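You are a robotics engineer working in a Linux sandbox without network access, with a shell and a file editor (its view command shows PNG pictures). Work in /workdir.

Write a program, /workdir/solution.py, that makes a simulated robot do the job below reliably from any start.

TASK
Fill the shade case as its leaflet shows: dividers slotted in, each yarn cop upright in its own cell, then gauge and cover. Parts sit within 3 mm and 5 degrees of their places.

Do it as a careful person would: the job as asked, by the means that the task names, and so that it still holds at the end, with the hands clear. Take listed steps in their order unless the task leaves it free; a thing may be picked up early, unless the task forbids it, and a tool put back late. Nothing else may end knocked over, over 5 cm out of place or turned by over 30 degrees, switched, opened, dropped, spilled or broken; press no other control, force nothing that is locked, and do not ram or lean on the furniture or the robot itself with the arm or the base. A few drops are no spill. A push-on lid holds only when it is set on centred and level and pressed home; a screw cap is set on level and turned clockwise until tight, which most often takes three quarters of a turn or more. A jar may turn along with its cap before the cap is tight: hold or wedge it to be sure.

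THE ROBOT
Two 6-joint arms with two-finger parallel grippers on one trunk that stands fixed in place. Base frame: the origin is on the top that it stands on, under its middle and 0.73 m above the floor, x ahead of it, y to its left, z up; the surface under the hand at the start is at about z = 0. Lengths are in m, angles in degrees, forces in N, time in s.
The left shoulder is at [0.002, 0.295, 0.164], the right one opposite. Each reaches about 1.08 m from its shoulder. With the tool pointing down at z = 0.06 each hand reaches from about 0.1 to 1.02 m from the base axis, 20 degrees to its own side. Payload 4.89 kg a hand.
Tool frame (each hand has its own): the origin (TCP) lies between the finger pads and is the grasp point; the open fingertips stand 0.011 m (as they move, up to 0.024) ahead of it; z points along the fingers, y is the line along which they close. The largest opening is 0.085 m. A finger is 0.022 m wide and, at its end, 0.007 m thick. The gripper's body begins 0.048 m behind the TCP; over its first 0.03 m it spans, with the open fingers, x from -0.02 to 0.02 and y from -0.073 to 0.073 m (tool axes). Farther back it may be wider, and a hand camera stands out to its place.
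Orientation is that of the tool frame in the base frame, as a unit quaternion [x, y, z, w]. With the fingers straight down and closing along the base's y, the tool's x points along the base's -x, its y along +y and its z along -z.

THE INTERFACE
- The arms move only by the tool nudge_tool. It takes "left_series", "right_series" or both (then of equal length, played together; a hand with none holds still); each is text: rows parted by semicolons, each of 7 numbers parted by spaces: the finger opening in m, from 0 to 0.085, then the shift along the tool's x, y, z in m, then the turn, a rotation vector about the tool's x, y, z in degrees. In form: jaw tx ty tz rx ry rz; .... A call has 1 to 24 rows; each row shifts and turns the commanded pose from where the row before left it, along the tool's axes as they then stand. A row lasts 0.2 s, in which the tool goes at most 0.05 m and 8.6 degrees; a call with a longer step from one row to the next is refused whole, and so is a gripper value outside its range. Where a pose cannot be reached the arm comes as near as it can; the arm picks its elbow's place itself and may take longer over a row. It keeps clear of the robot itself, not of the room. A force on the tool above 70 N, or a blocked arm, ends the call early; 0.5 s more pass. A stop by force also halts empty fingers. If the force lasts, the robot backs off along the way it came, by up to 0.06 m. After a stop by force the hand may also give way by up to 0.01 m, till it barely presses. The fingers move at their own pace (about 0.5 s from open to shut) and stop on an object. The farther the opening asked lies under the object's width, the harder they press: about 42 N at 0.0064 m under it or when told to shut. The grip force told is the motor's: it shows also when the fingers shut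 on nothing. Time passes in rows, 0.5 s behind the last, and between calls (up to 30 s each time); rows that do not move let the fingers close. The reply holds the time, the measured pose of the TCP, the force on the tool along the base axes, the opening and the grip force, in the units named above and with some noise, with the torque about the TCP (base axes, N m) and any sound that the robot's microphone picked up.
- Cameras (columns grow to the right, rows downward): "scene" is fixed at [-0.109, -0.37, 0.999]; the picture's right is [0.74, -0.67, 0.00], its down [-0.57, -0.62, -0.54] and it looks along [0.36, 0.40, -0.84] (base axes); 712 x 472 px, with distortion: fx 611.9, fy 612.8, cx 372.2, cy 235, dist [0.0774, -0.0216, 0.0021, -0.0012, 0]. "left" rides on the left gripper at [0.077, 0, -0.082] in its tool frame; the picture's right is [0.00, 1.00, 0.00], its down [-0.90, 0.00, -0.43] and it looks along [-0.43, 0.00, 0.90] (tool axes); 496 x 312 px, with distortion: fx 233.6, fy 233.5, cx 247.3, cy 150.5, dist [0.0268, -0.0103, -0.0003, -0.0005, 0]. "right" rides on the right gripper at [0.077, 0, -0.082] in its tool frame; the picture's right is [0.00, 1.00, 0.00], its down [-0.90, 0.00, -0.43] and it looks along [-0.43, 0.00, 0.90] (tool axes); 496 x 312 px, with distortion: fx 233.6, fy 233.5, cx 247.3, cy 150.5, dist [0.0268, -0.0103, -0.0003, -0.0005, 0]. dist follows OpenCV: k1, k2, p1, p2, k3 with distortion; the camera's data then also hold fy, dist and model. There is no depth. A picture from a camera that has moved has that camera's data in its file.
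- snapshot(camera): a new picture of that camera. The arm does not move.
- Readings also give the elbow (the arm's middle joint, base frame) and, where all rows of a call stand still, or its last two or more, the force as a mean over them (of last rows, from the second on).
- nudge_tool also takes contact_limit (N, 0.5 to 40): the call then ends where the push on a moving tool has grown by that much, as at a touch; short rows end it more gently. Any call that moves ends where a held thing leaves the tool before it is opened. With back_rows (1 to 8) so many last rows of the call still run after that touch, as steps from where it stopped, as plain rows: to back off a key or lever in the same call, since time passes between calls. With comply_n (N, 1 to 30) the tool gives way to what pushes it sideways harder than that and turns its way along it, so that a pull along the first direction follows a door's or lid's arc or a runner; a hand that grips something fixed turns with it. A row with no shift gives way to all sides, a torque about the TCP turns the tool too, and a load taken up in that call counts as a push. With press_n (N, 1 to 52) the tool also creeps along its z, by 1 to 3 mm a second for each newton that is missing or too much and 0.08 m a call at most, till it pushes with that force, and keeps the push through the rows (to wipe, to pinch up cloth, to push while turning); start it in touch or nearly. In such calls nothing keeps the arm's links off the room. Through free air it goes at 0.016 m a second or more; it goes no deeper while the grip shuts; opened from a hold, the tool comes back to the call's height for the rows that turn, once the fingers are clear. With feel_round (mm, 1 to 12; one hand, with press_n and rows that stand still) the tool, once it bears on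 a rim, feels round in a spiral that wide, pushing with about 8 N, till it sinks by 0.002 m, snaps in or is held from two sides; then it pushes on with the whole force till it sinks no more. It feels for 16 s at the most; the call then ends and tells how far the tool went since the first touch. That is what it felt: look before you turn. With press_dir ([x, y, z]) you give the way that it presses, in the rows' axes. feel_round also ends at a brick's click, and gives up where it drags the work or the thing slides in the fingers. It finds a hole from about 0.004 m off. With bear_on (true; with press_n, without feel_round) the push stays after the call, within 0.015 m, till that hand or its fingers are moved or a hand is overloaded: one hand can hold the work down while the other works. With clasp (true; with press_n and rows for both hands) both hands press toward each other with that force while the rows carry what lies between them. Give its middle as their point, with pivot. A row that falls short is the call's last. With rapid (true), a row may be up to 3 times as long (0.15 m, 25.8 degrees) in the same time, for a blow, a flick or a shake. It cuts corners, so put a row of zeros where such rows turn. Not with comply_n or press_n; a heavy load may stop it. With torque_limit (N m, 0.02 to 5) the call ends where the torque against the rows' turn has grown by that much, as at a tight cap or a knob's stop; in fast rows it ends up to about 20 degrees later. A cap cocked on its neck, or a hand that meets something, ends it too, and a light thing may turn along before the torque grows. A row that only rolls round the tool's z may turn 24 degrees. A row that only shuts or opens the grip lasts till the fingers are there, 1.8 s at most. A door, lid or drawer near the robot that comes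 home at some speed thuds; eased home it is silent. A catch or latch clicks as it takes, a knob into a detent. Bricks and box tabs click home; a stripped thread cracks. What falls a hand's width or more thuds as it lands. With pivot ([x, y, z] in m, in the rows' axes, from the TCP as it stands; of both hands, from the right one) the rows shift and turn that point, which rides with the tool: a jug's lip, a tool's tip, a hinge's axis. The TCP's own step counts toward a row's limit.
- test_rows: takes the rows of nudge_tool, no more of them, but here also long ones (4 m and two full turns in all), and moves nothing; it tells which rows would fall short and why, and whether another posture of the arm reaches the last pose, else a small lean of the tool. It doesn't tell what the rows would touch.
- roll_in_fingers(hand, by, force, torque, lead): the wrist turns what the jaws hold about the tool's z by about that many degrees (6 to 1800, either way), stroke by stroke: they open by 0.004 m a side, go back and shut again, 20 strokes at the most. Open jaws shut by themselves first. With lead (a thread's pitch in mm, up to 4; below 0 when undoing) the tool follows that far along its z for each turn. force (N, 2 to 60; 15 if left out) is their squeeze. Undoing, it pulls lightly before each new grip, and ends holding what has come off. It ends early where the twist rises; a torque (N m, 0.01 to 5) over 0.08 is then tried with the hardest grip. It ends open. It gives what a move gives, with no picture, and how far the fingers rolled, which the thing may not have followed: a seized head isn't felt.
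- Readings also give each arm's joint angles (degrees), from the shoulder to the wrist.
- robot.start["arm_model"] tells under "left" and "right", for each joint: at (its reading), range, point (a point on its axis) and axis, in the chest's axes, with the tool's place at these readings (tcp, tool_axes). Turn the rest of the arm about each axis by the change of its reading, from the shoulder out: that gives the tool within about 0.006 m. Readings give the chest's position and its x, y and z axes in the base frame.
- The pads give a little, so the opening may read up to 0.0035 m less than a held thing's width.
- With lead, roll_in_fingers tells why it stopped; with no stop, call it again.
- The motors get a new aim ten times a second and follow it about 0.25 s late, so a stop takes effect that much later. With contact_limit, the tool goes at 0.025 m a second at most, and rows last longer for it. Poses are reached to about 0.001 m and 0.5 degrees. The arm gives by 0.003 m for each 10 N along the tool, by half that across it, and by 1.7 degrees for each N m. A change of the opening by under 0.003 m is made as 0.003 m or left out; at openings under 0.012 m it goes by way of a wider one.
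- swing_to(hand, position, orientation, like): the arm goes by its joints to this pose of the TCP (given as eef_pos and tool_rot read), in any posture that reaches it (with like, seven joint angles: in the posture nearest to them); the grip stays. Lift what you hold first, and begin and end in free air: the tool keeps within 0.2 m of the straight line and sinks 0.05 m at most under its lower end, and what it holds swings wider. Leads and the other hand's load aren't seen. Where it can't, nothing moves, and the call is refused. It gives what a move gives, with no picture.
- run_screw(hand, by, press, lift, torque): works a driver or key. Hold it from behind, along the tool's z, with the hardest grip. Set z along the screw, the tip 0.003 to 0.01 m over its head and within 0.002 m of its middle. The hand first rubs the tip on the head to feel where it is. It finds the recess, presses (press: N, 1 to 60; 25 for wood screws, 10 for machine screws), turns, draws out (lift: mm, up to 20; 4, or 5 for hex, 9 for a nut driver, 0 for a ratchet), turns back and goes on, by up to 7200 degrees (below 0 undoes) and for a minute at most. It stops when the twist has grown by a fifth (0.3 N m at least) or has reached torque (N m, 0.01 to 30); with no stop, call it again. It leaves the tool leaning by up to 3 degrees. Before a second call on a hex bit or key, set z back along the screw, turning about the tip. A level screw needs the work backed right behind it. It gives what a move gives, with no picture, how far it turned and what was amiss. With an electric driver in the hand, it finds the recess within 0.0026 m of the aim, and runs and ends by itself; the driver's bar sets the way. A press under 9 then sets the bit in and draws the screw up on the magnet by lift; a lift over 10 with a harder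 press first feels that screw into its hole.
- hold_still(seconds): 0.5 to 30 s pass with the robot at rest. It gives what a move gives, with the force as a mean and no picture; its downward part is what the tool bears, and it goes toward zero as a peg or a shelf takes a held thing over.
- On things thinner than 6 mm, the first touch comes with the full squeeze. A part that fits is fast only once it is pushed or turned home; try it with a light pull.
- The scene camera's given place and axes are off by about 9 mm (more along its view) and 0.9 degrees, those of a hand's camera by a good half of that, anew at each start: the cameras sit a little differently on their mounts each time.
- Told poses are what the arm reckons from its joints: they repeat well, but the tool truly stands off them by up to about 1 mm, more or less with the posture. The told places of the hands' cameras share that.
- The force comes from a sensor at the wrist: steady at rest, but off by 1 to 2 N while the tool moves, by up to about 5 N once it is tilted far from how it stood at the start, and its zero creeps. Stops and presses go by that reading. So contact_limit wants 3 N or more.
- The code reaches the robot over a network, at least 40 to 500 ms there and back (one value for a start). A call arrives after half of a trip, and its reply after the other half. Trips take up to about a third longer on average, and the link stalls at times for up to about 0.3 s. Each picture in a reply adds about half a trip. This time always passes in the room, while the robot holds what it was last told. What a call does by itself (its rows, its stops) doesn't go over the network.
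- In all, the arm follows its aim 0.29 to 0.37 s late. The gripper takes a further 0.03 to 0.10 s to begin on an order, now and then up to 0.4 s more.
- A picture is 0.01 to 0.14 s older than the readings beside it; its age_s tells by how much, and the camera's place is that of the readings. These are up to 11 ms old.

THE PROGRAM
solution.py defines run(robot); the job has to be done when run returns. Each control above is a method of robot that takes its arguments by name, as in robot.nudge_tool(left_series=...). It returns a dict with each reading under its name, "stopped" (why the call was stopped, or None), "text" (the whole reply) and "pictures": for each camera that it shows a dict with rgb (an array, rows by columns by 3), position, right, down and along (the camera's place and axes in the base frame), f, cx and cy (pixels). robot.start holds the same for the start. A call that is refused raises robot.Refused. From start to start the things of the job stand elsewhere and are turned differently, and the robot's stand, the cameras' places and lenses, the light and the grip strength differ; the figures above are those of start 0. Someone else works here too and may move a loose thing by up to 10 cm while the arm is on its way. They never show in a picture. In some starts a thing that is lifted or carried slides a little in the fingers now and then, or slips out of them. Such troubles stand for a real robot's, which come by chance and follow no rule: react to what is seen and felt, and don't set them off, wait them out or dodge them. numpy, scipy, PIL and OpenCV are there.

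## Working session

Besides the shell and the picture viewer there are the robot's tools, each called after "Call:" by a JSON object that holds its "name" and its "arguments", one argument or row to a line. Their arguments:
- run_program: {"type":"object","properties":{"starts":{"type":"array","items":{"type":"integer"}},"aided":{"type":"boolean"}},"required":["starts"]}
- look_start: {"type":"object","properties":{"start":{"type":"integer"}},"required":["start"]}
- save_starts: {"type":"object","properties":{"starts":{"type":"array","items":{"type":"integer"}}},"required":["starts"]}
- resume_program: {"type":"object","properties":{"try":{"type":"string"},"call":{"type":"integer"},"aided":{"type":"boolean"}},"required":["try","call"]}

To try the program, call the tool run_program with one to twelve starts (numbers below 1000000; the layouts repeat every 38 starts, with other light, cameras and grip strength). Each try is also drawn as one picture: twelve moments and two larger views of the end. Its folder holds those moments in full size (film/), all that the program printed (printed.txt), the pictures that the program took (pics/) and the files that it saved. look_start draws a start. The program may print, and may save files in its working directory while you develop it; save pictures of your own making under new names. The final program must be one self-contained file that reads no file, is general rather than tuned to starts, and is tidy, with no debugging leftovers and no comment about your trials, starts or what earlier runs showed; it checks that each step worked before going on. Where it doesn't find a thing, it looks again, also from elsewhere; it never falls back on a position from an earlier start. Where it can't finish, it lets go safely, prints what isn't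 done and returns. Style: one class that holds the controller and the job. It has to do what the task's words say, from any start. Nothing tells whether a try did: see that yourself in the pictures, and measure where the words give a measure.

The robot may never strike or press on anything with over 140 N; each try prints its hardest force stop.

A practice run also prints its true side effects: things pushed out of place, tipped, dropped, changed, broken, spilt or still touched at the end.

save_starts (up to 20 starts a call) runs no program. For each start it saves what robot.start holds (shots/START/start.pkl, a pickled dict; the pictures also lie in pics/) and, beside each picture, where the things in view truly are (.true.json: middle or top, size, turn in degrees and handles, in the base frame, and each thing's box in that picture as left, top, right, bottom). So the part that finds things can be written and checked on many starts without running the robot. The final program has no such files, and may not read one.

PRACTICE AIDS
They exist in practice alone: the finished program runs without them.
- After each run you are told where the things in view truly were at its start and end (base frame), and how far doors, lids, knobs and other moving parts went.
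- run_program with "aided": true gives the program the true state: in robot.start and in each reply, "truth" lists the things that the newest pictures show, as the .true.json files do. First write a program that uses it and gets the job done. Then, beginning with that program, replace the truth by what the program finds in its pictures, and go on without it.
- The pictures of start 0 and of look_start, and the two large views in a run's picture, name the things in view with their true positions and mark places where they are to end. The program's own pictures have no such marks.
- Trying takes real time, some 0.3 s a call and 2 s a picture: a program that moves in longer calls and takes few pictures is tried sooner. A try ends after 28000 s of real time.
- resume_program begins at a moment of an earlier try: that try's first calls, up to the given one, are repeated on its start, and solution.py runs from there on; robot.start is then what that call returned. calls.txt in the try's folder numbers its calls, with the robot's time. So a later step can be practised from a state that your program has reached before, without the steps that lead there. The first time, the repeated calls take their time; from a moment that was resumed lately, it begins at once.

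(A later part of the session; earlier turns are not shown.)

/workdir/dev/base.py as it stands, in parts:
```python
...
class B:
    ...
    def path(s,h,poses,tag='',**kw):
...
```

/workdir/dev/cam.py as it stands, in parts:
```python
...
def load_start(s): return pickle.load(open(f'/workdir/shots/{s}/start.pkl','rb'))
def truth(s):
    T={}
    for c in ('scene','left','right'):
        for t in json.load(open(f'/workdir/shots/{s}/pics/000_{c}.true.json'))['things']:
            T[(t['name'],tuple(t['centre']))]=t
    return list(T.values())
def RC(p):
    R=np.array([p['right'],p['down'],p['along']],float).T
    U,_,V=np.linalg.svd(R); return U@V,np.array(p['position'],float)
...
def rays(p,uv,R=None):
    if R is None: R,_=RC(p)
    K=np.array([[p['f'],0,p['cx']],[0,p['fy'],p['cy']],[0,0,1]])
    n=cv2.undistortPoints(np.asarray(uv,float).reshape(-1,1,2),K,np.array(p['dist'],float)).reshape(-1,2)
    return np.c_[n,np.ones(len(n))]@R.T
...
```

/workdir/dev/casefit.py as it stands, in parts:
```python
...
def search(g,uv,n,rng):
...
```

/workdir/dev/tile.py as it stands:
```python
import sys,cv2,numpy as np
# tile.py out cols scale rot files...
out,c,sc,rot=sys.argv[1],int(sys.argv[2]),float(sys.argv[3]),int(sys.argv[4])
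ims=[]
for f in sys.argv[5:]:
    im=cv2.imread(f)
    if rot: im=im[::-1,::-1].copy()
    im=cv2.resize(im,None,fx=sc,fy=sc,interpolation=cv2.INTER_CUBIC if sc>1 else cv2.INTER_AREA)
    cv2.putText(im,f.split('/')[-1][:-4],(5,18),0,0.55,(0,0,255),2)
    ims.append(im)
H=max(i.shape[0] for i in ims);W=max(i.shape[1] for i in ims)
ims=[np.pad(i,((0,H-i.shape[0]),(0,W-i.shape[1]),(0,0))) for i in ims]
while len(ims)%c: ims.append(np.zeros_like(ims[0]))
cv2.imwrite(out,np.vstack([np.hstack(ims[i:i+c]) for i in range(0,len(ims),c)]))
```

View /workdir/dev/v/t.png

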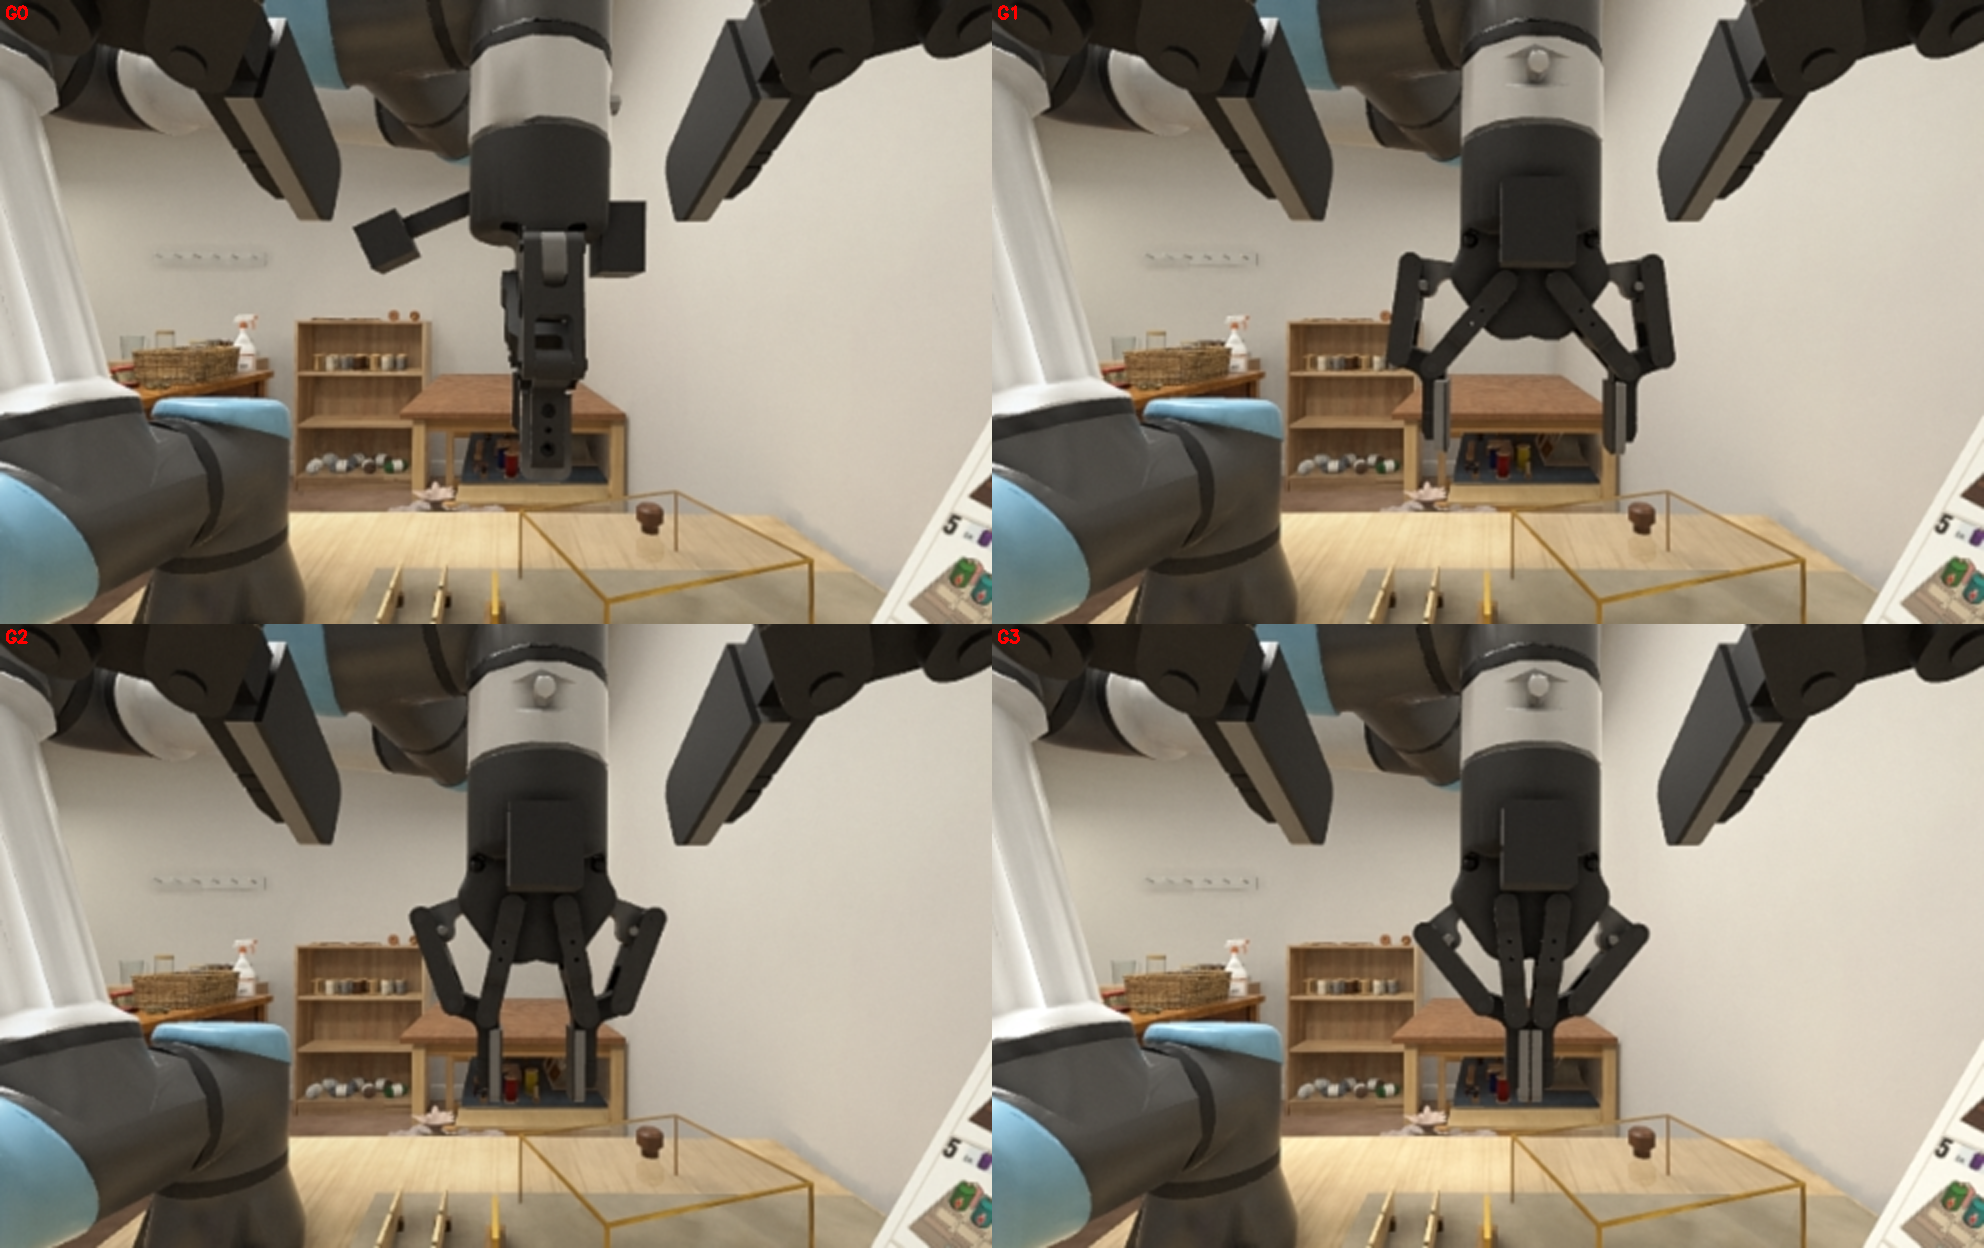

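```bash
cd /workdir; python - <<'E'
import sys; sys.path.insert(0,'dev')
from cam import *
for i in range(38):
    s=load_start(i); sd=[t for t in truth(i) if 'short' in t['name']]; ld=[t for t in truth(i) if 'long' in t['name']]
    print(i,np.round(s['pictures']['scene']['position'],2),s['left_eef_pos'],s['right_eef_pos'],s['left_tool_rot'],s['arm_model']['right']['point'][0],sd[0]['centre'] if sd else None,ld[0]['centre'] if ld else None)
print(truth(0)[:3])
E
python dev/tile.py dev/v/t.png 3 0.9 0 shots/{14,12,22,25,31,33}/pics/000_scene.png
```

```text
0 [-0.11 -0.37  1.  ] [0.5598, 0.0417, 0.3464] [0.4411, -0.3469, 0.2633] [-0.003, 1.0, 0.003, 0.002] [0.06, -0.42, 0.0] [0.42, -0.07, 0.026] [0.225, 0.37, 0.026]
1 [0.11 0.92 0.47] [0.5585, 0.0538, 0.2982] [0.3785, -0.4136, 0.2653] [0.0, 1.0, 0.0, 0.0] [0.06, -0.42, 0.0] [0.42, -0.12, 0.026] [0.225, 0.32, 0.026]
2 [0.09 0.81 0.65] [0.5478, 0.1216, 0.3503] [0.4273, -0.3639, 0.2825] [0.0, 1.0, 0.0, 0.0] [0.06, -0.42, 0.0] [0.42, -0.12, 0.026] [0.225, 0.32, 0.026]
3 [0.   0.96 0.4 ] [0.3853, -0.0494, 0.3106] [0.3387, -0.4474, 0.3311] [0.0, 1.0, 0.0, 0.0] [0.06, -0.42, 0.0] [0.42, -0.12, 0.026] [0.225, 0.32, 0.026]
4 [ 0.   -0.22  1.08] [0.5611, -0.0109, 0.3018] [0.3544, -0.4351, 0.3609] [0.0, 1.0, 0.0, 0.0] [0.06, -0.42, 0.0] [0.371, -0.17, 0.026] [0.176, 0.27, 0.026]
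5 [0.09 0.1  1.1 ] [0.5567, 0.0669, 0.3057] [0.6531, -0.2818, 0.2723] [0.0, 1.0, 0.0, -0.001] [0.06, -0.42, 0.0] [0.371, -0.17, 0.026] [0.176, 0.27, 0.026]
6 [0.08 0.22 1.04] [0.5423, 0.1418, 0.3543] [0.6534, -0.2819, 0.2721] [0.0, 1.0, 0.0, 0.0] [0.06, -0.42, 0.0] [0.42, -0.12, 0.026] [0.225, 0.32, 0.026]
7 [ 0.04 -0.09  1.08] [0.5452, 0.1319, 0.2532] [0.4215, -0.3702, 0.3086] [0.0, 1.0, 0.0, 0.0] [0.06, -0.42, 0.0] [0.42, -0.12, 0.026] [0.225, 0.32, 0.026]
8 [-0.08  0.82  0.7 ] [0.4642, 0.0995, 0.3617] [0.4463, -0.3387, 0.3033] [-0.001, 1.0, 0.0, -0.001] [0.06, -0.42, 0.0] [0.42, -0.07, 0.026] [0.225, 0.37, 0.026]
9 [-0.03  0.88  0.58] [0.3878, -0.0292, 0.3446] [0.3867, -0.4069, 0.2845] [-0.001, 1.0, 0.0, 0.0] [0.06, -0.42, 0.0] [0.42, -0.12, 0.026] [0.225, 0.32, 0.026]
10 [ 0.1  -0.13  1.13] [0.5607, 0.0048, 0.302] [0.466, -0.4378, 0.2636] [0.0, 1.0, 0.0, 0.0] [0.06, -0.42, 0.0] [0.42, -0.12, 0.026] [0.225, 0.32, 0.026]
11 [-0.04  0.14  1.06] [0.4749, 0.0085, 0.2988] [0.468, -0.4481, 0.3366] [0.0, 1.0, 0.0, 0.0] [0.06, -0.42, 0.0] [0.42, -0.17, 0.026] [0.225, 0.27, 0.026]
12 [-0.08  0.66  1.24] [0.5422, 0.1443, 0.3054] [0.4528, -0.3304, 0.3387] [0.0, 1.0, 0.0, 0.0] [0.06, -0.42, 0.0] [0.42, -0.12, 0.026] [0.225, 0.32, 0.026]
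13 [-0.   -0.2   1.19] [0.4724, -0.0463, 0.2967] [0.473, -0.4897, 0.3143] [0.0, 1.0, 0.0, 0.0] [0.06, -0.42, 0.0] [0.371, -0.22, 0.026] [0.175, 0.22, 0.026]
14 [-0.42  0.82  1.59] [0.5585, 0.0514, 0.329] [0.4374, -0.4169, 0.3309] [0.0, 1.0, 0.0, 0.0] [0.06, -0.42, 0.0] [0.42, -0.12, 0.026] [0.225, 0.32, 0.026]
15 [-0.01 -0.11  1.06] [0.5375, 0.1617, 0.325] [0.4666, -0.3109, 0.3348] [0.0, 1.0, 0.0, 0.0] [0.06, -0.42, 0.0] [0.42, -0.07, 0.026] [0.225, 0.37, 0.026]
16 [ 0.06 -0.13  1.12] [0.552, 0.1012, 0.2693] [0.4308, -0.3595, 0.3404] [0.0, 1.0, 0.0, 0.001] [0.06, -0.42, 0.0] [0.42, -0.07, 0.026] [0.225, 0.37, 0.026]
17 [0.05 0.11 1.09] [0.5312, 0.1795, 0.2586] [0.5235, -0.3418, 0.3413] [0.001, 1.0, 0.0, 0.0] [0.06, -0.42, 0.0] [0.42, -0.12, 0.026] [0.225, 0.32, 0.026]
18 [0.04 0.8  0.75] [0.4749, -0.0026, 0.2542] [0.4933, -0.3872, 0.3494] [0.0, 1.0, 0.0, 0.0] [0.06, -0.42, 0.0] [0.42, -0.12, 0.026] [0.225, 0.32, 0.026]
19 [-0.05  0.05  1.1 ] [0.5602, -0.0297, 0.3123] [0.4145, -0.4855, 0.2917] [0.0, 1.0, 0.0, 0.0] [0.06, -0.42, 0.0] [0.42, -0.22, 0.026] [0.225, 0.22, 0.026]
20 [0.1 0.2 1.1] [0.5509, 0.1061, 0.3189] [0.6068, -0.4757, 0.2721] [0.0, 1.0, 0.0, 0.0] [0.06, -0.42, 0.0] [0.42, -0.17, 0.026] [0.225, 0.27, 0.026]
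21 [-0.08  0.07  1.09] [0.4749, 0.0092, 0.2751] [0.5217, -0.3717, 0.3041] [0.0, 1.0, 0.0, 0.0] [0.06, -0.42, 0.0] [0.42, -0.12, 0.026] [0.225, 0.32, 0.026]
22 [ 0.04 -0.12  1.14] [0.5533, 0.0948, 0.3322] [0.4799, -0.3679, 0.3499] [0.0, 1.0, 0.0, 0.0] [0.06, -0.42, 0.0] [0.42, -0.12, 0.026] [0.225, 0.32, 0.026]
23 [-0.06 -0.11  1.07] [0.6169, 0.037, 0.2957] [0.3093, -0.3596, 0.3178] [0.0, 1.0, 0.0, 0.0] [0.06, -0.42, 0.0] [0.371, -0.17, 0.026] [0.176, 0.27, 0.026]
24 [-0.01 -0.26  1.07] [0.4731, -0.042, 0.2741] [0.3702, -0.4216, 0.272] [0.0, 1.0, 0.0, 0.0] [0.06, -0.42, 0.0] [0.42, -0.17, 0.026] [0.225, 0.27, 0.026]
25 [ 0.1  -0.06  1.13] [0.5535, 0.092, 0.2536] [0.3933, -0.3994, 0.3133] [0.0, 1.0, 0.0, 0.0] [0.06, -0.42, 0.0] [0.42, -0.12, 0.026] [0.225, 0.32, 0.026]
26 [-0.01 -0.07  1.11] [0.559, 0.0441, 0.2733] [0.5593, -0.373, 0.334] [0.0, 1.0, 0.0, -0.001] [0.06, -0.42, 0.0] [0.42, -0.12, 0.026] [0.225, 0.32, 0.026]
27 [0.01 0.78 0.77] [0.5265, 0.1942, 0.344] [0.5195, -0.2112, 0.2647] [0.002, 1.0, 0.001, 0.001] [0.06, -0.42, 0.0] [0.42, -0.07, 0.026] [0.225, 0.37, 0.026]
28 [-0.28  0.82  1.53] [0.5578, 0.0582, 0.2835] [0.4301, -0.3604, 0.2585] [0.001, 1.0, 0.0, 0.0] [0.06, -0.42, 0.0] [0.42, -0.12, 0.026] [0.225, 0.32, 0.026]
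29 [0.1  0.78 0.73] [0.5605, 0.0379, 0.3279] [0.4467, -0.34, 0.2994] [0.0, 1.0, 0.002, 0.001] [0.06, -0.42, 0.0] [0.42, -0.12, 0.026] [0.225, 0.32, 0.026]
30 [-0.19 -0.35  1.02] [0.5458, 0.1276, 0.2667] [0.4316, -0.3591, 0.2559] [0.001, 1.0, 0.0, 0.0] [0.06, -0.42, 0.0] [0.42, -0.07, 0.026] [0.225, 0.37, 0.026]
31 [0.13 0.73 0.7 ] [0.5492, 0.1131, 0.2875] [0.4843, -0.4076, 0.2664] [0.001, 1.0, -0.001, 0.001] [0.06, -0.42, 0.0] [0.42, -0.12, 0.026] [0.225, 0.32, 0.026]
32 [0.11 0.79 0.66] [0.5589, 0.0531, 0.3125] [0.6536, -0.2825, 0.2723] [0.0, 1.0, 0.001, -0.001] [0.06, -0.42, 0.0] [0.42, -0.12, 0.026] [0.225, 0.32, 0.026]
33 [0.14 0.73 0.72] [0.5302, 0.1834, 0.2987] [0.5739, -0.2864, 0.3361] [0.0, 1.0, 0.0, 0.0] [0.06, -0.42, 0.0] [0.42, -0.12, 0.026] [0.225, 0.32, 0.026]
34 [-0.05 -0.11  1.04] [0.5382, 0.1598, 0.2658] [0.4645, -0.3152, 0.3586] [0.0, 1.0, -0.001, 0.0] [0.06, -0.42, 0.0] [0.42, -0.07, 0.026] [0.225, 0.37, 0.026]
35 [0.14 0.   1.09] [0.5587, 0.0526, 0.329] [0.5511, -0.3189, 0.3041] [0.0, 1.0, 0.0, 0.0] [0.06, -0.42, 0.0] [0.42, -0.12, 0.026] [0.225, 0.32, 0.026]
36 [0.06 0.02 1.15] [0.5532, 0.0918, 0.2941] [0.5578, -0.3292, 0.2607] [0.001, 1.0, 0.0, 0.001] [0.06, -0.42, 0.0] [0.42, -0.12, 0.026] [0.225, 0.32, 0.026]
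37 [ 0.08 -0.14  1.09] [0.5592, 0.0435, 0.3191] [0.5013, -0.4197, 0.3147] [0.0, 1.0, 0.0, 0.001] [0.06, -0.42, 0.0] [0.42, -0.12, 0.026] [0.225, 0.32, 0.026]
[{'name': 'long divider', 'centre': [0.225, 0.37, 0.026], 'size': [0.201, 0.004, 0.03], 'yaw': -90.0, 'tilt': 0, 'foot_top_z': [0.011, 0.041]}, {'name': 'long divider', 'centre': [0.275, 0.37, 0.026], 'size': [0.201, 0.004, 0.03], 'yaw': -90.0, 'tilt': 0, 'foot_top_z': [0.011, 0.041]}, {'name': 'short divider', 'centre': [0.42, -0.07, 0.026], 'size': [0.151, 0.004, 0.03], 'yaw': 0.0, 'tilt': 0, 'foot_top_z': [0.011, 0.041], 'box': [427, 22, 492, 144]}]
```

View /workdir/dev/v/t.png

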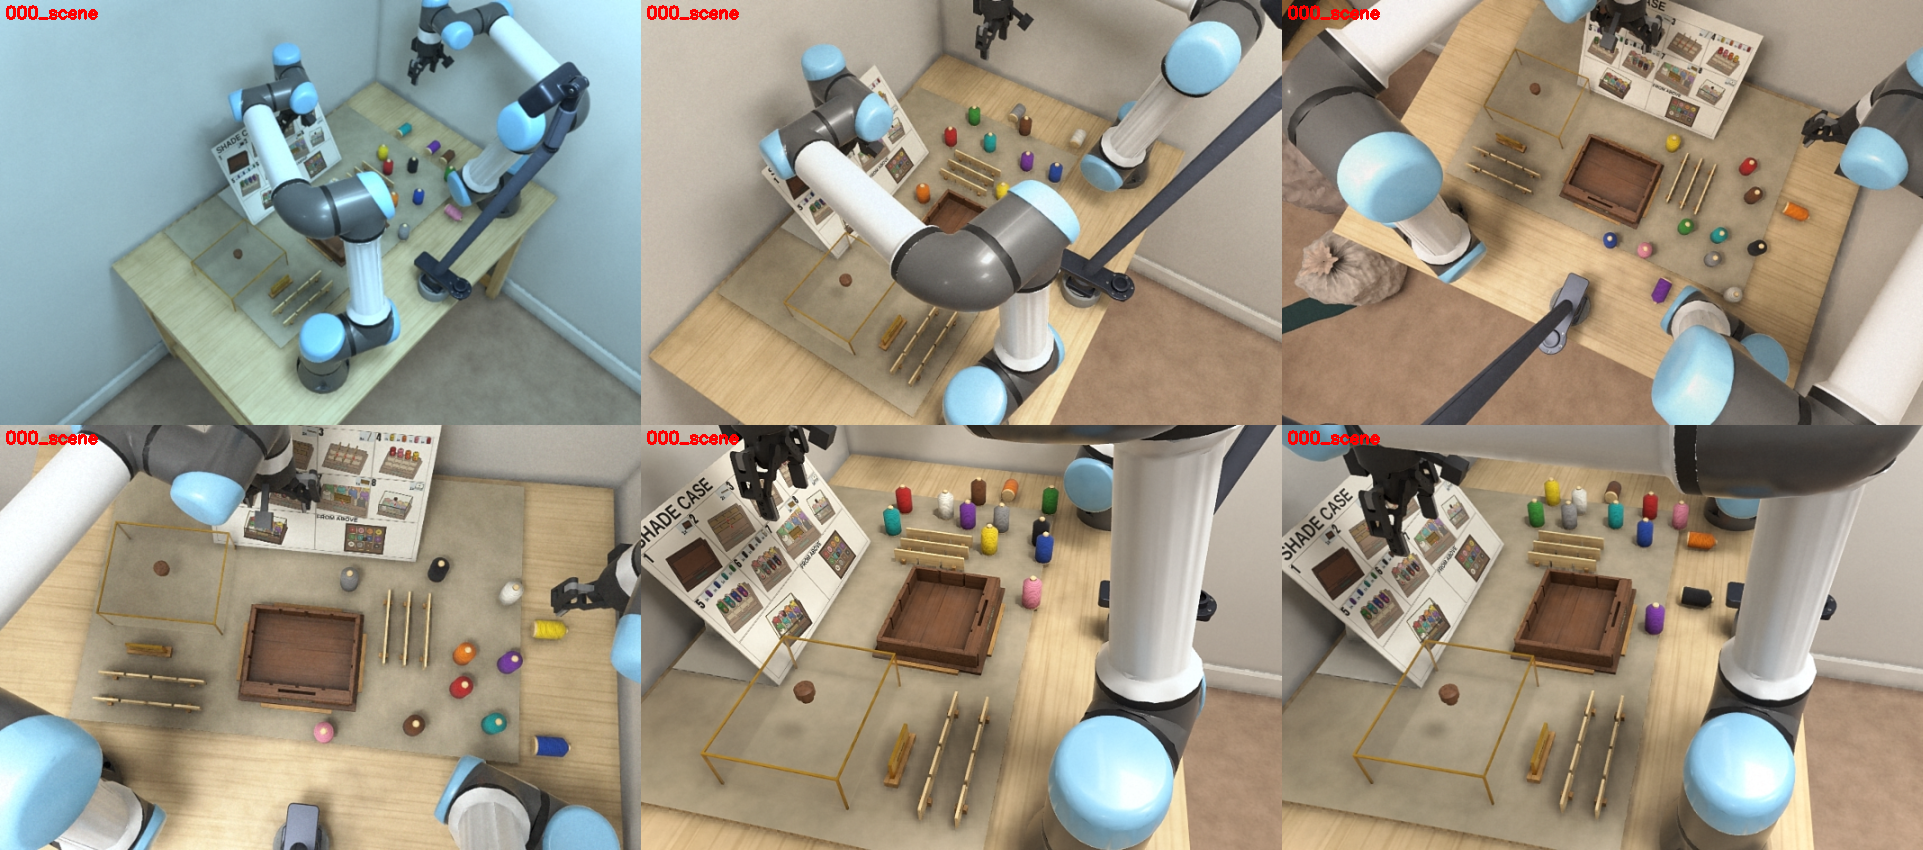

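```bash
cd /workdir; python - <<'E'
import sys; sys.path.insert(0,'dev')
from cam import *
np.set_printoptions(suppress=True,precision=3)
def ony(p,uv,y=0):
    R,c=RC(p); d=rays(p,uv,R); return c+d*((y-c[1])/d[:,1])[:,None]
p=load_start(14)['pictures']['scene']
print(ony(p,np.array([[442,275],[555,145],[575,85],[545,90],[465,290],[422,262],[432,292]])/0.9))
p=load_start(12)['pictures']['scene']
print(ony(p,(np.array([[1095,275],[1270,110],[1122,290],[1065,262],[1080,295]])-[641,0])/0.9))
E
mkdir -p src; cat > src/00_head.py <<'E'
"""Fills the shade case: long dividers, short dividers, twelve yarn cops, gauge, cover."""
from types import SimpleNamespace as Record

import cv2
import numpy as np
from scipy.optimize import least_squares
from scipy.spatial.transform import Rotation

X, Y, Z = np.eye(3)
DOWN = np.diag([-1.0, 1.0, -1.0])
HANDS = ("right", "left")

# The arm. The left one is the mirror image of the right one.
ARM_BASE = np.array([0.06, -0.42, 0.164])
UPPER_ARM, FOREARM, ARM_OFFSET, WRIST_LINK, HAND_LENGTH = 0.425, 0.392, 0.134, 0.1, 0.242
JOINT_LOW = np.radians([-165, -90, 12, -60, 25, -170])
JOINT_HIGH = np.radians([165, 105, 158, 265, 155, 170])
PARKED = {"right": np.radians([0, -35, 125, 90, 90, 0]), "left": np.radians([-20, -25, 115, 90, 90, 0])}
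CAMERA_AT = np.array([0.077, 0.0, -0.082])
CAMERA_LOOKS = np.array([-0.43, 0.0, 0.903])
OPEN = 0.085
E
cat > src/10_geom.py <<'E'


# ---------------------------------------------------------------- geometry

def unit(v):
    return v / np.maximum(np.linalg.norm(v, axis=-1, keepdims=True), 1e-12)


def dot(a, b):
    return (a * b).sum(-1)


def turn(axis, degrees):
    """Rotation matrices about an axis."""
    vector = np.radians(degrees)[..., None] * axis
    return Rotation.from_rotvec(vector.reshape(-1, 3)).as_matrix().reshape(vector.shape[:-1] + (3, 3))


def frame(position=(0, 0, 0), axes=np.eye(3)):
    """4 x 4 poses from positions and rotation matrices."""
    position = np.asarray(position, float)
    pose = np.zeros(np.broadcast_shapes(position.shape[:-1], axes.shape[:-2]) + (4, 4))
    pose[..., :3, :3], pose[..., :3, 3], pose[..., 3, 3] = axes, position, 1.0
    return pose


def nudged(values):
    """The pose made of a shift (m) and a rotation vector (rad)."""
    return frame(values[:3], Rotation.from_rotvec(values[3:]).as_matrix())


def inverse(pose):
    return np.linalg.inv(pose)


def apply(pose, points):
    return points @ np.swapaxes(pose[..., :3, :3], -1, -2) + pose[..., None, :3, 3]


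def difference(a, b):
    """Shift (m) and rotation vector (degrees) from pose a to pose b, in the axes of a."""
    step = inverse(a) @ b
    return step[..., :3, 3], Rotation.from_matrix(step[..., :3, :3]).as_rotvec(degrees=True)


def between(a, b, shares):
    """Poses on the straight way from a to b."""
    shift, rotation = difference(a, b)
    shares = np.asarray(shares, float)
    return a @ frame(shares[:, None] * shift, turn(unit(rotation), shares * np.linalg.norm(rotation)))


def grid(*axes):
    return np.stack(np.meshgrid(*axes, indexing="ij"), -1).reshape(-1, len(axes))


def mirrored(hand, poses):
    flip = np.diag([1.0, -1.0, 1.0, 1.0])
    return poses if hand == "right" else flip @ poses @ flip


def joints_for(hand, poses):
    """Joint angles for tool poses, elbow up; NaN where a pose is out of range."""
    poses = mirrored(hand, poses)
    across, ahead = poses[..., :3, 0], poses[..., :3, 2]
    wrist = poses[..., :3, 3] - HAND_LENGTH * ahead - ARM_BASE
    with np.errstate(invalid="ignore"):
        pan = np.arctan2(wrist[..., 1], wrist[..., 0]) - np.arcsin(ARM_OFFSET / np.hypot(wrist[..., 0], wrist[..., 1]))
        out = np.stack([np.cos(pan), np.sin(pan), 0 * pan], -1)
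        side = np.cross(Z, out)
        link = unit(np.cross(ahead, side))
        far, high = dot(wrist - WRIST_LINK * link, out), (wrist - WRIST_LINK * link)[..., 2]
        elbow = np.arccos((far ** 2 + high ** 2 - UPPER_ARM ** 2 - FOREARM ** 2) / (2 * UPPER_ARM * FOREARM))
        shoulder = np.arctan2(far, high) - np.arctan2(FOREARM * np.sin(elbow), UPPER_ARM + FOREARM * np.cos(elbow))
        bend = shoulder + elbow + np.arctan2(link[..., 2], dot(link, out))
        roll = np.arctan2(dot(np.cross(across, link), ahead), -dot(link, across))
        joints = np.stack([pan, shoulder, elbow, bend, np.arccos(dot(ahead, side)), roll], -1)
        return np.where(((joints > JOINT_LOW) & (joints < JOINT_HIGH)).all(-1, keepdims=True), joints, np.nan)


def arm_shape(hand, joints):
    """The tool poses for joint angles, and the spheres (x, y, z, radius) that fill the arm's links."""
    pan, shoulder, elbow, bend, swivel, roll = np.moveaxis(joints, -1, 0)[..., None]
    out = np.cos(pan) * X + np.sin(pan) * Y
    side = np.cross(Z, out)
    upper, fore, link = (np.sin(a) * out + np.cos(a) * Z
                         for a in (shoulder, shoulder + elbow, shoulder + elbow - bend + np.pi / 2))
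    ahead = np.cos(swivel) * side + np.sin(swivel) * np.cross(side, link)
    across = -np.cos(roll) * link - np.sin(roll) * np.cross(ahead, link)
    knee = ARM_BASE + UPPER_ARM * upper
    end = knee + FOREARM * fore
    wrist = end + ARM_OFFSET * side + WRIST_LINK * link
    tool = frame(wrist + HAND_LENGTH * ahead, np.stack([across, np.cross(ahead, across), ahead], -1))
    links = [(ARM_BASE - 0.15 * Z + 0 * out, 0.17 * Z, 5, 0.07),
             (ARM_BASE + 0.07 * side, 0.085 * side, 3, 0.064),
             (ARM_BASE + 0.138 * side + 0.05 * upper, 0.33 * upper, 8, 0.057),
             (knee + 0.02 * side, 0.135 * side, 4, 0.064),
             (knee + 0.007 * side + 0.05 * fore, 0.3 * fore, 8, 0.046),
             (end - 0.018 * side, 0.125 * side, 4, 0.045),
             (wrist - 0.122 * link, 0.09 * link, 3, 0.045),
             (wrist - 0.022 * ahead, 0.085 * ahead, 4, 0.045)]
    centres = np.stack([start + share * run for start, run, count, _ in links for share in np.linspace(0, 1, count)], -2)
    radii = np.array([radius for _, _, count, radius in links for _ in range(count)])
    centres = centres if hand == "right" else centres * [1, -1, 1]
    return mirrored(hand, tool), np.concatenate([centres, radii[:, None] + 0 * centres[..., :1]], -1)


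def fingertips(opening):
    """How far the fingertips stand ahead of the TCP."""
    return 0.024 - 0.013 * (opening / OPEN) ** 2.5


def hand_spheres(opening):
    """The spheres that fill the gripper and its camera, in the tool frame."""
    half, tip = opening / 2, fingertips(opening)
    spheres = [(0, 0, -0.145, 0.04), (0, 0, -0.118, 0.04), (0.084, 0, -0.097, 0.024), (0.052, 0, -0.112, 0.014)]
    for s in (1, -1):
        spheres += [(0, s * 0.017, -0.072, 0.025), (-0.04, 0, -0.098 + s * 0.008, 0.023)]
        for x in (-0.006, 0.006):
            spheres += [(x, s * (half + 0.0038), tip - 0.005, 0.0055), (x, s * (half + 0.006), tip - 0.014, 0.007),
                        (x, s * (half + 0.007), tip - 0.024, 0.007), (x, s * (half + 0.007), tip - 0.034, 0.008),
                        (x, s * (half + 0.016), tip - 0.048, 0.013), (x, s * (half / 2 + 0.036), tip / 2 - 0.06, 0.013),
                        (x, s * 0.054, -0.073, 0.014), (x, s * (half / 2 + 0.012), tip / 2 - 0.056, 0.012)]
    return np.array(spheres)


def carried(poses, spheres):
    centres = apply(poses, spheres[:, :3])
    return np.concatenate([centres, spheres[:, 3:] + 0 * centres[..., :1]], -1)


def solid(pose, size, round_=False):
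    """A box, or a cylinder along its z, about the middle given by pose."""
    return Record(pose=pose, half=np.asarray(size) / 2, round_=round_)


def distance_to(solids, points):
    """Signed distance from points to the nearest of the solids."""
    nearest = np.full(points.shape[:-1], 1.0)
    for shape in solids:
        local = np.abs((points - shape.pose[:3, 3]) @ shape.pose[:3, :3])
        if shape.round_:
            local[..., 0], local[..., 1] = np.hypot(local[..., 0], local[..., 1]), 0.0
        excess = local - shape.half
        outside = np.maximum(excess, 0)
        nearest = np.minimum(nearest, np.sqrt(dot(outside, outside)) + np.minimum(excess.max(-1), 0))
    return nearest


def gap_between(a, b):
    """The smallest gap between two sets of spheres."""
    squares = dot(a[..., :3], a[..., :3])[..., None] + dot(b[..., :3], b[..., :3])[..., None, :] \
        - 2 * a[..., :3] @ np.swapaxes(b[..., :3], -1, -2)
    return (np.sqrt(np.maximum(squares, 0)) - a[..., 3:] - b[..., None, :, 3]).min((-1, -2))
E
cat src/00_head.py src/10_geom.py > dev/g.py; python - <<'E'
import sys; sys.path.insert(0,'dev')
from cam import load_start
from g import *
import pickle,glob
np.set_printoptions(suppress=True,precision=2)
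R=[load_start(i) for i in (0,3,5)]+[pickle.load(open(f,'rb'))['read'] for f in glob.glob('runs/004_start0/*.pkl')[:8]]
for s in R:
  for h in HANDS:
    if h+'_joint angles' not in s: continue
    q=np.radians(np.delete(s[h+'_joint angles'],2)); T,S=arm_shape(h,q)
    M=frame(s[h+'_eef_pos'],Rotation.from_quat(s[h+'_tool_rot']).as_matrix())
    d=difference(M,T); print(h,d[0]*1000,d[1],np.degrees(joints_for(h,M)-q))
for h in HANDS: print(arm_shape(h,PARKED[h])[0], S.shape)
E
```

```text
[[-0.039  0.     0.186]
 [-0.184  0.     0.813]
 [-0.175  0.     0.948]
 [-0.13   0.     0.911]
 [-0.116  0.     0.196]
 [ 0.031  0.     0.176]
 [-0.023  0.     0.07 ]]
[[-0.014  0.     0.086]
 [-0.147  0.     0.697]
 [-0.083  0.     0.08 ]
 [ 0.062  0.     0.076]
 [ 0.003  0.    -0.041]]
right [ 0.01 -0.37 -0.36] [ 0.02 -0.1   0.1 ] [ 0.06  0.08 -0.03 -0.05  0.   -0.04]
left [-0.11 -0.09 -0.38] [0.11 0.01 0.04] [0.04 0.01 0.03 0.   0.11 0.08]
right [-0.21 -0.13  0.04] [-0.03  0.01  0.1 ] [ 0.02 -0.04  0.02 -0.    0.03 -0.08]
left [-0.28 -0.15 -0.25] [ 0.07 -0.07 -0.  ] [ 0.01  0.02 -0.01 -0.09  0.    0.01]
right [-0.25 -0.05  0.35] [-0. -0. -0.] [ 0.01 -0.04 -0.   -0.04  0.    0.01]
left [-0.07  0.05 -0.47] [ 0.   -0.11  0.  ] [-0.01  0.05 -0.03 -0.08 -0.04 -0.01]
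[[-1.    0.   -0.    0.31]
 [ 0.    1.    0.   -0.29]
 [ 0.    0.   -1.    0.27]
 [ 0.    0.    0.    1.  ]] (39, 4)
[[-0.94 -0.34  0.    0.4 ]
 [-0.34  0.94 -0.    0.4 ]
 [-0.   -0.   -1.    0.31]
 [ 0.    0.    0.    1.  ]] (39, 4)
```

```bash
cd /workdir; cat src/00_head.py src/10_geom.py > solution.py; cat >> solution.py <<'E'

import pickle,time
def run(robot):
    s=robot.start; rng=np.random.default_rng(0); out=[]
    cmd={h:frame(s[h+'_eef_pos'],Rotation.from_quat(s[h+'_tool_rot']).as_matrix()) for h in HANDS}
    def rows(h,T,w):
        sh,ro=difference(np.concatenate([cmd[h][None],T[:-1]]),T)
        return '; '.join(' '.join('%.6f'%v for v in [w,*a,*b]) for a,b in zip(sh,ro))
    for h in HANDS:
        T=arm_shape(h,np.linspace(joints_for(h,cmd[h]),PARKED[h],21)[1:])[0]
        t=time.time(); r=robot.nudge_tool(**{h+'_series':rows(h,T,0.05)}); cmd[h]=T[-1]; print(r['text'],time.time()-t)
    JOINT_HIGH[2]=np.radians(164)
    t=time.time()
    while len(out)<450:
        k=len(out)%3
        h='right' if k<2 else 'left'
        p=[rng.uniform([0.1,-0.55,0.03],[0.33,-0.15,0.2]),rng.uniform([0.04,-0.15,0.03],[0.25,0.42,0.15]),rng.uniform([0.06,-0.42,0.03],[0.3,0.1,0.2])][k]
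        T=frame(p,turn(Z,rng.uniform(0,360))@turn(X,rng.uniform(0,50)*(rng.random()<.7))@turn(Z,rng.uniform(0,360))@DOWN)
        q=joints_for(h,T)
        if np.isnan(q).any(): continue
        Q=np.linspace(PARKED[h],q,25)[1:]
        try: r=robot.test_rows(**{h+'_series':rows(h,arm_shape(h,Q)[0],0.05)})
        except robot.Refused as e: print(e); continue
        out.append((h,Q,r['text']))
    print(time.time()-t)
    pickle.dump(out,open('tests.pkl','wb'))
E
```

```text
(no output)
```

Call:
{"name": "run_program", "arguments": {
  "starts": [1],
  "aided": true
}}

```text
start 1: the program ran to its end; ended at 142 s after 452 calls; force stops 0; side effects: none; picture: runs/010_start1/film.png
truly, at the start (base frame, m): long divider middle [0.225, 0.32, 0.026], turned -90.0 degrees; long divider middle [0.275, 0.32, 0.026], turned -90.0 degrees; short divider middle [0.42, -0.12, 0.026], turned 0.0 degrees; short divider middle [0.42, -0.16, 0.026], turned 0.0 degrees; short divider middle [0.42, -0.2, 0.026], turned 0.0 degrees; red yarn cop middle [0.208, -0.449, 0.018], turned 176.0 degrees; pink yarn cop middle [0.194, -0.108, 0.044], turned 149.0 degrees; orange yarn cop middle [0.286, -0.258, 0.044], turned 82.0 degrees; yellow yarn cop middle [0.434, -0.271, 0.044], turned -90.0 degrees; green yarn cop middle [0.122, -0.18, 0.018], turned -94.0 degrees; teal yarn cop middle [0.321, -0.442, 0.018], turned -180.0 degrees; blue yarn cop middle [0.257, -0.338, 0.044], turned 41.0 degrees; purple yarn cop middle [0.391, -0.453, 0.018], turned 2.0 degrees; white yarn cop middle [0.504, -0.273, 0.044], turned -14.0 degrees; grey yarn cop middle [0.382, -0.272, 0.044], turned -78.0 degrees; brown yarn cop middle [0.264, -0.177, 0.044], turned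 16.0 degrees
truly, at the end (base frame, m): long divider middle [0.225, 0.32, 0.026], turned -90.0 degrees; long divider middle [0.275, 0.32, 0.026], turned -90.0 degrees; short divider middle [0.42, -0.12, 0.026], turned 0.0 degrees; short divider middle [0.42, -0.16, 0.026], turned 0.0 degrees; short divider middle [0.42, -0.2, 0.026], turned 0.0 degrees; red yarn cop middle [0.208, -0.449, 0.018], turned 176.0 degrees; pink yarn cop middle [0.194, -0.108, 0.044], turned 149.0 degrees; orange yarn cop middle [0.286, -0.258, 0.044], turned 82.0 degrees; yellow yarn cop middle [0.434, -0.271, 0.044], turned -90.0 degrees; teal yarn cop middle [0.321, -0.442, 0.018], turned -180.0 degrees; blue yarn cop middle [0.257, -0.338, 0.044], turned 41.0 degrees; purple yarn cop middle [0.391, -0.453, 0.018], turned 2.0 degrees; white yarn cop middle [0.504, -0.273, 0.044], turned -14.0 degrees; grey yarn cop middle [0.382, -0.272, 0.044], turned -78.0 degrees; brown yarn cop middle [0.264, -0.177, 0.044], turned 16.0 degrees; black yarn cop middle [0.211, -0.252, 0.044], turned 85.0 degrees
clock: 4.9
left_eef_pos: [0.5585, 0.0537, 0.2982]
left_tool_rot: [0.0, 1.0, 0.0, 0.0]
left_wrist_force: [0.3, 0.2, 0.2]
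left_wrist_torque: [-0.03, 0.04, 0.0]
left_width: 0.0853
left_finger_force: 0.1
left_joint angles: [23.8, 15.4, 0.0, 79.5, 95.0, 90.0, 23.8]
left_elbow: [0.1611, 0.3681, 0.5741]
right_eef_pos: [0.3087, -0.2862, 0.2698]
right_tool_rot: [-0.001, 1.0, 0.0, 0.001]
right_wrist_force: [0.3, -0.2, 0.4]
right_wrist_torque: [0.04, 0.03, -0.01]
right_width: 0.0504
right_finger_force: 0.0
right_joint angles: [0.0, -35.0, 0.0, 125.1, 90.2, 90.0, 0.0]
right_elbow: [-0.183, -0.4131, 0.5119]
right joints allow a turn about the tool's z of: [170.0, -170.0]
chest position: [0.0001, -0.0, 0.1641]
chest axes: [[1.0, 0.0, 0.0], [0.0, 1.0, 0.0], [0.0, 0.0, 1.0]] 4.736191511154175
clock: 9.8
left_eef_pos: [0.3988, 0.4009, 0.3074]
left_tool_rot: [-0.174, 0.985, -0.003, 0.001]
left_wrist_force: [0.4, -0.2, 0.3]
left_wrist_torque: [0.03, 0.05, 0.0]
left_width: 0.0504
left_finger_force: 0.1
left_joint angles: [-20.2, -25.2, 0.0, 115.1, 89.9, 89.7, -0.2]
left_elbow: [-0.1071, 0.3511, 0.549]
right_eef_pos: [0.3089, -0.2863, 0.2699]
right_tool_rot: [-0.001, 1.0, 0.0, 0.001]
right_wrist_force: [0.4, -0.3, 0.3]
right_wrist_torque: [0.05, 0.05, 0.0]
right_width: 0.0504
right_finger_force: 0.0
right_joint angles: [0.0, -34.9, 0.0, 125.1, 90.2, 90.0, -0.1]
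right_elbow: [-0.183, -0.4131, 0.5119]
left joints allow a turn about the tool's z of: [170.0, -170.0]
chest position: [0.0001, -0.0, 0.1641]
chest axes: [[1.0, 0.0, 0.0], [0.0, 1.0, 0.0], [0.0, 0.0, 1.0]] 5.838047742843628
232.36118459701538
```

```bash
cd /workdir; python - <<'E'
import sys,re,pickle,collections; sys.path.insert(0,'dev')
from g import *
np.set_printoptions(suppress=True,precision=0,linewidth=200)
O=pickle.load(open('runs/010_start1/tests.pkl','rb'))
c=collections.Counter(re.sub(r'[-\d.]+','#',t)[:330] for _,_,t in O)
for k,v in c.most_common(12): print(v,k,'\n')
print([t for _,_,t in O if 'short' in t][0])
E
```

```text
268 every row is in reach 

11 right hand would fall short: row # (row #: the arm would meet the robot's body; short by # m and # degrees; no clear posture reaches the last pose from here; it does with the tool turned by [#, #, #] degrees about the base axes) 

11 left hand would fall short: row #, #, #, #, #, # (row #: the arm would meet the other arm; short by # m and # degrees; no clear posture reaches the last pose from here) 

10 right hand would fall short: row # (row #: the arm would meet the other arm; short by # m and # degrees; no clear posture reaches the last pose from here; it does with the tool turned by [#, #, #] degrees about the base axes) 

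9 left hand would fall short: row #, #, #, #, # (row #: the arm would meet the other arm; short by # m and # degrees; no clear posture reaches the last pose from here) 

7 right hand would fall short: row #, #, #, #, # (row #: the arm would meet the other arm; short by # m and # degrees; no clear posture reaches the last pose from here) 

7 right hand would fall short: row #, # (row #: the arm would meet the other arm; short by # m and # degrees; no clear posture reaches the last pose from here) 

7 right hand would fall short: row #, #, # (row #: the arm would meet the other arm; short by # m and # degrees; no clear posture reaches the last pose from here) 

6 right hand would fall short: row #, #, #, # (row #: the arm would meet the other arm; short by # m and # degrees; no clear posture reaches the last pose from here) 

6 right hand would fall short: row #, # (row #: the arm would meet the robot's body; short by # m and # degrees; no clear posture reaches the last pose from here; it does with the tool turned by [#, #, #] degrees about the base axes) 

6 left hand would fall short: row #, #, #, # (row #: the arm would meet the other arm; short by # m and # degrees; no clear posture reaches the last pose from here) 

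6 right hand would fall short: row #, #, #, #, #, #, #, #, #, # (row #: the arm would meet the robot's body; short by # m and # degrees; no clear posture reaches the last pose from here; it does with the tool turned by [#, #, #] degrees about the base axes) 

right hand would fall short: row 16, 17, 18, 19, 20, 21, 22, 23, 24 (row 16: the arm would meet the robot's body; short by 0.009 m and 3.0 degrees; no clear posture reaches the last pose from here; it does with the tool turned by [12.0, 19.0, 19.0] degrees about the base axes)
```

```bash
cd /workdir; cat > dev/selfcol.py <<'E'
import sys,re,pickle,collections; sys.path.insert(0,'dev')
from g import *
np.set_printoptions(suppress=True,precision=0,linewidth=200)
O=pickle.load(open('runs/010_start1/tests.pkl','rb'))
POST=np.array([[0,0,0.02,0.055],[0,0,0.07,0.055],[0.03,0,0.12,0.035]]+[[-0.02-0.16*k,0,0.1+0.7*k,0.03] for k in np.linspace(0,1,20)])
rec=[]
for h,Q,t in O:
    T,S=arm_shape(h,Q); H=carried(T,hand_spheres(0.05)); o='left' if h=='right' else 'right'
    To,So=arm_shape(o,PARKED[o]); Oth=np.concatenate([So,carried(To,hand_spheres(.05))])
    A=np.concatenate([S[:,8:],H],1)
    g=np.stack([gap_between(np.concatenate([S[:,-7:],H],1),S[:,:16]),gap_between(H,S[:,20:28]),gap_between(S[:,-11:-7],S[:,:16]),gap_between(A,POST),gap_between(A,Oth),np.degrees(Q[:,2])/1000],1)*1000
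    m=re.search(r'\(row (\d+): ([^;]*);',t)
    if m: k=int(m.group(1))-1; rec.append((h,m.group(2),g[k],g[:k].min(0) if k else g[0]))
    else: rec.append((h,'ok',np.r_[g.min(0)[:5],g[:,5].max()],None))
print('own,forearm,w1,post,other,elbow')
ok=np.array([r[2] for r in rec if r[1]=='ok']); print('ok lowest',np.sort(ok,0)[:6].T, ok[:,5].max())
for why in set(r[1] for r in rec)-{'ok'}:
    for h in HANDS:
        L=[r for r in rec if r[1]==why and r[0]==h]
        if not L: continue
        G=np.array([r[2] for r in L]); w=G[:,:5].argmin(1); print(why,h,len(L))
        for j in range(5):
            if (w==j).any(): v=G[w==j]; print('  ',j,np.sort(v[:,j])[::-1][:14]); print('       ',v[np.argsort(-v[:,j])[:3]].tolist().__repr__()[:0],np.round(v[np.argsort(-v[:,j])[:3]]).tolist())
E
python dev/selfcol.py
```

```text
own,forearm,w1,post,other,elbow
ok lowest [[ 11.  17.  19.  20.  24.  28.]
 [ 51.  53.  60.  68.  69.  75.]
 [ 23.  25.  25.  25.  28.  30.]
 [-35. -34. -32. -30. -23. -20.]
 [-27. -23.  -7.   2.   3.   8.]
 [114. 114. 114. 114. 114. 114.]] 159.12122103525328
the arm would meet the other arm right 46
   4 [ 8.  7.  7.  5.  5.  3.  1.  1.  0.  0. -0. -2. -2. -3.]
         [[278.0, 150.0, 295.0, 111.0, 8.0, 88.0], [286.0, 147.0, 307.0, 76.0, 7.0, 73.0], [295.0, 119.0, 317.0, 54.0, 7.0, 57.0]]
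the arm would meet the other arm left 63
   4 [  3.   3.   1.   0.  -0.  -3.  -3.  -5.  -6.  -6.  -7.  -8.  -9. -12.]
         [[269.0, 126.0, 290.0, 103.0, 3.0, 94.0], [264.0, 134.0, 287.0, 57.0, 3.0, 99.0], [275.0, 135.0, 298.0, 138.0, 1.0, 85.0]]
the arm would meet the robot's body right 68
   0 [26. 24. 23. 23. 21. 20. 19. 19. 18. 18. 16. 16. 16. 15.]
         [[26.0, 128.0, 107.0, 104.0, 299.0, 146.0], [24.0, 125.0, 121.0, 162.0, 356.0, 144.0], [23.0, 126.0, 142.0, 193.0, 414.0, 141.0]]
   2 [20. 16.]
         [[21.0, 156.0, 20.0, 162.0, 298.0, 159.0], [21.0, 124.0, 16.0, 188.0, 378.0, 160.0]]
   3 [ 19.   7.  -1.  -5.  -8.  -8.  -9. -10. -10. -10. -14. -14. -15. -15.]
         [[20.0, 127.0, 100.0, 19.0, 229.0, 147.0], [26.0, 133.0, 27.0, 7.0, 192.0, 158.0], [2.0, 110.0, 159.0, -1.0, 217.0, 138.0]]
the arm would meet the robot's body left 5
   0 [17.  9.]
         [[17.0, 102.0, 26.0, 128.0, 289.0, 160.0], [9.0, 158.0, 18.0, 37.0, 220.0, 160.0]]
   3 [ -8. -22. -35.]
         [[219.0, 109.0, 242.0, -8.0, 34.0, 119.0], [235.0, 62.0, 257.0, -22.0, 89.0, 114.0], [234.0, 124.0, 260.0, -35.0, 76.0, 113.0]]
```

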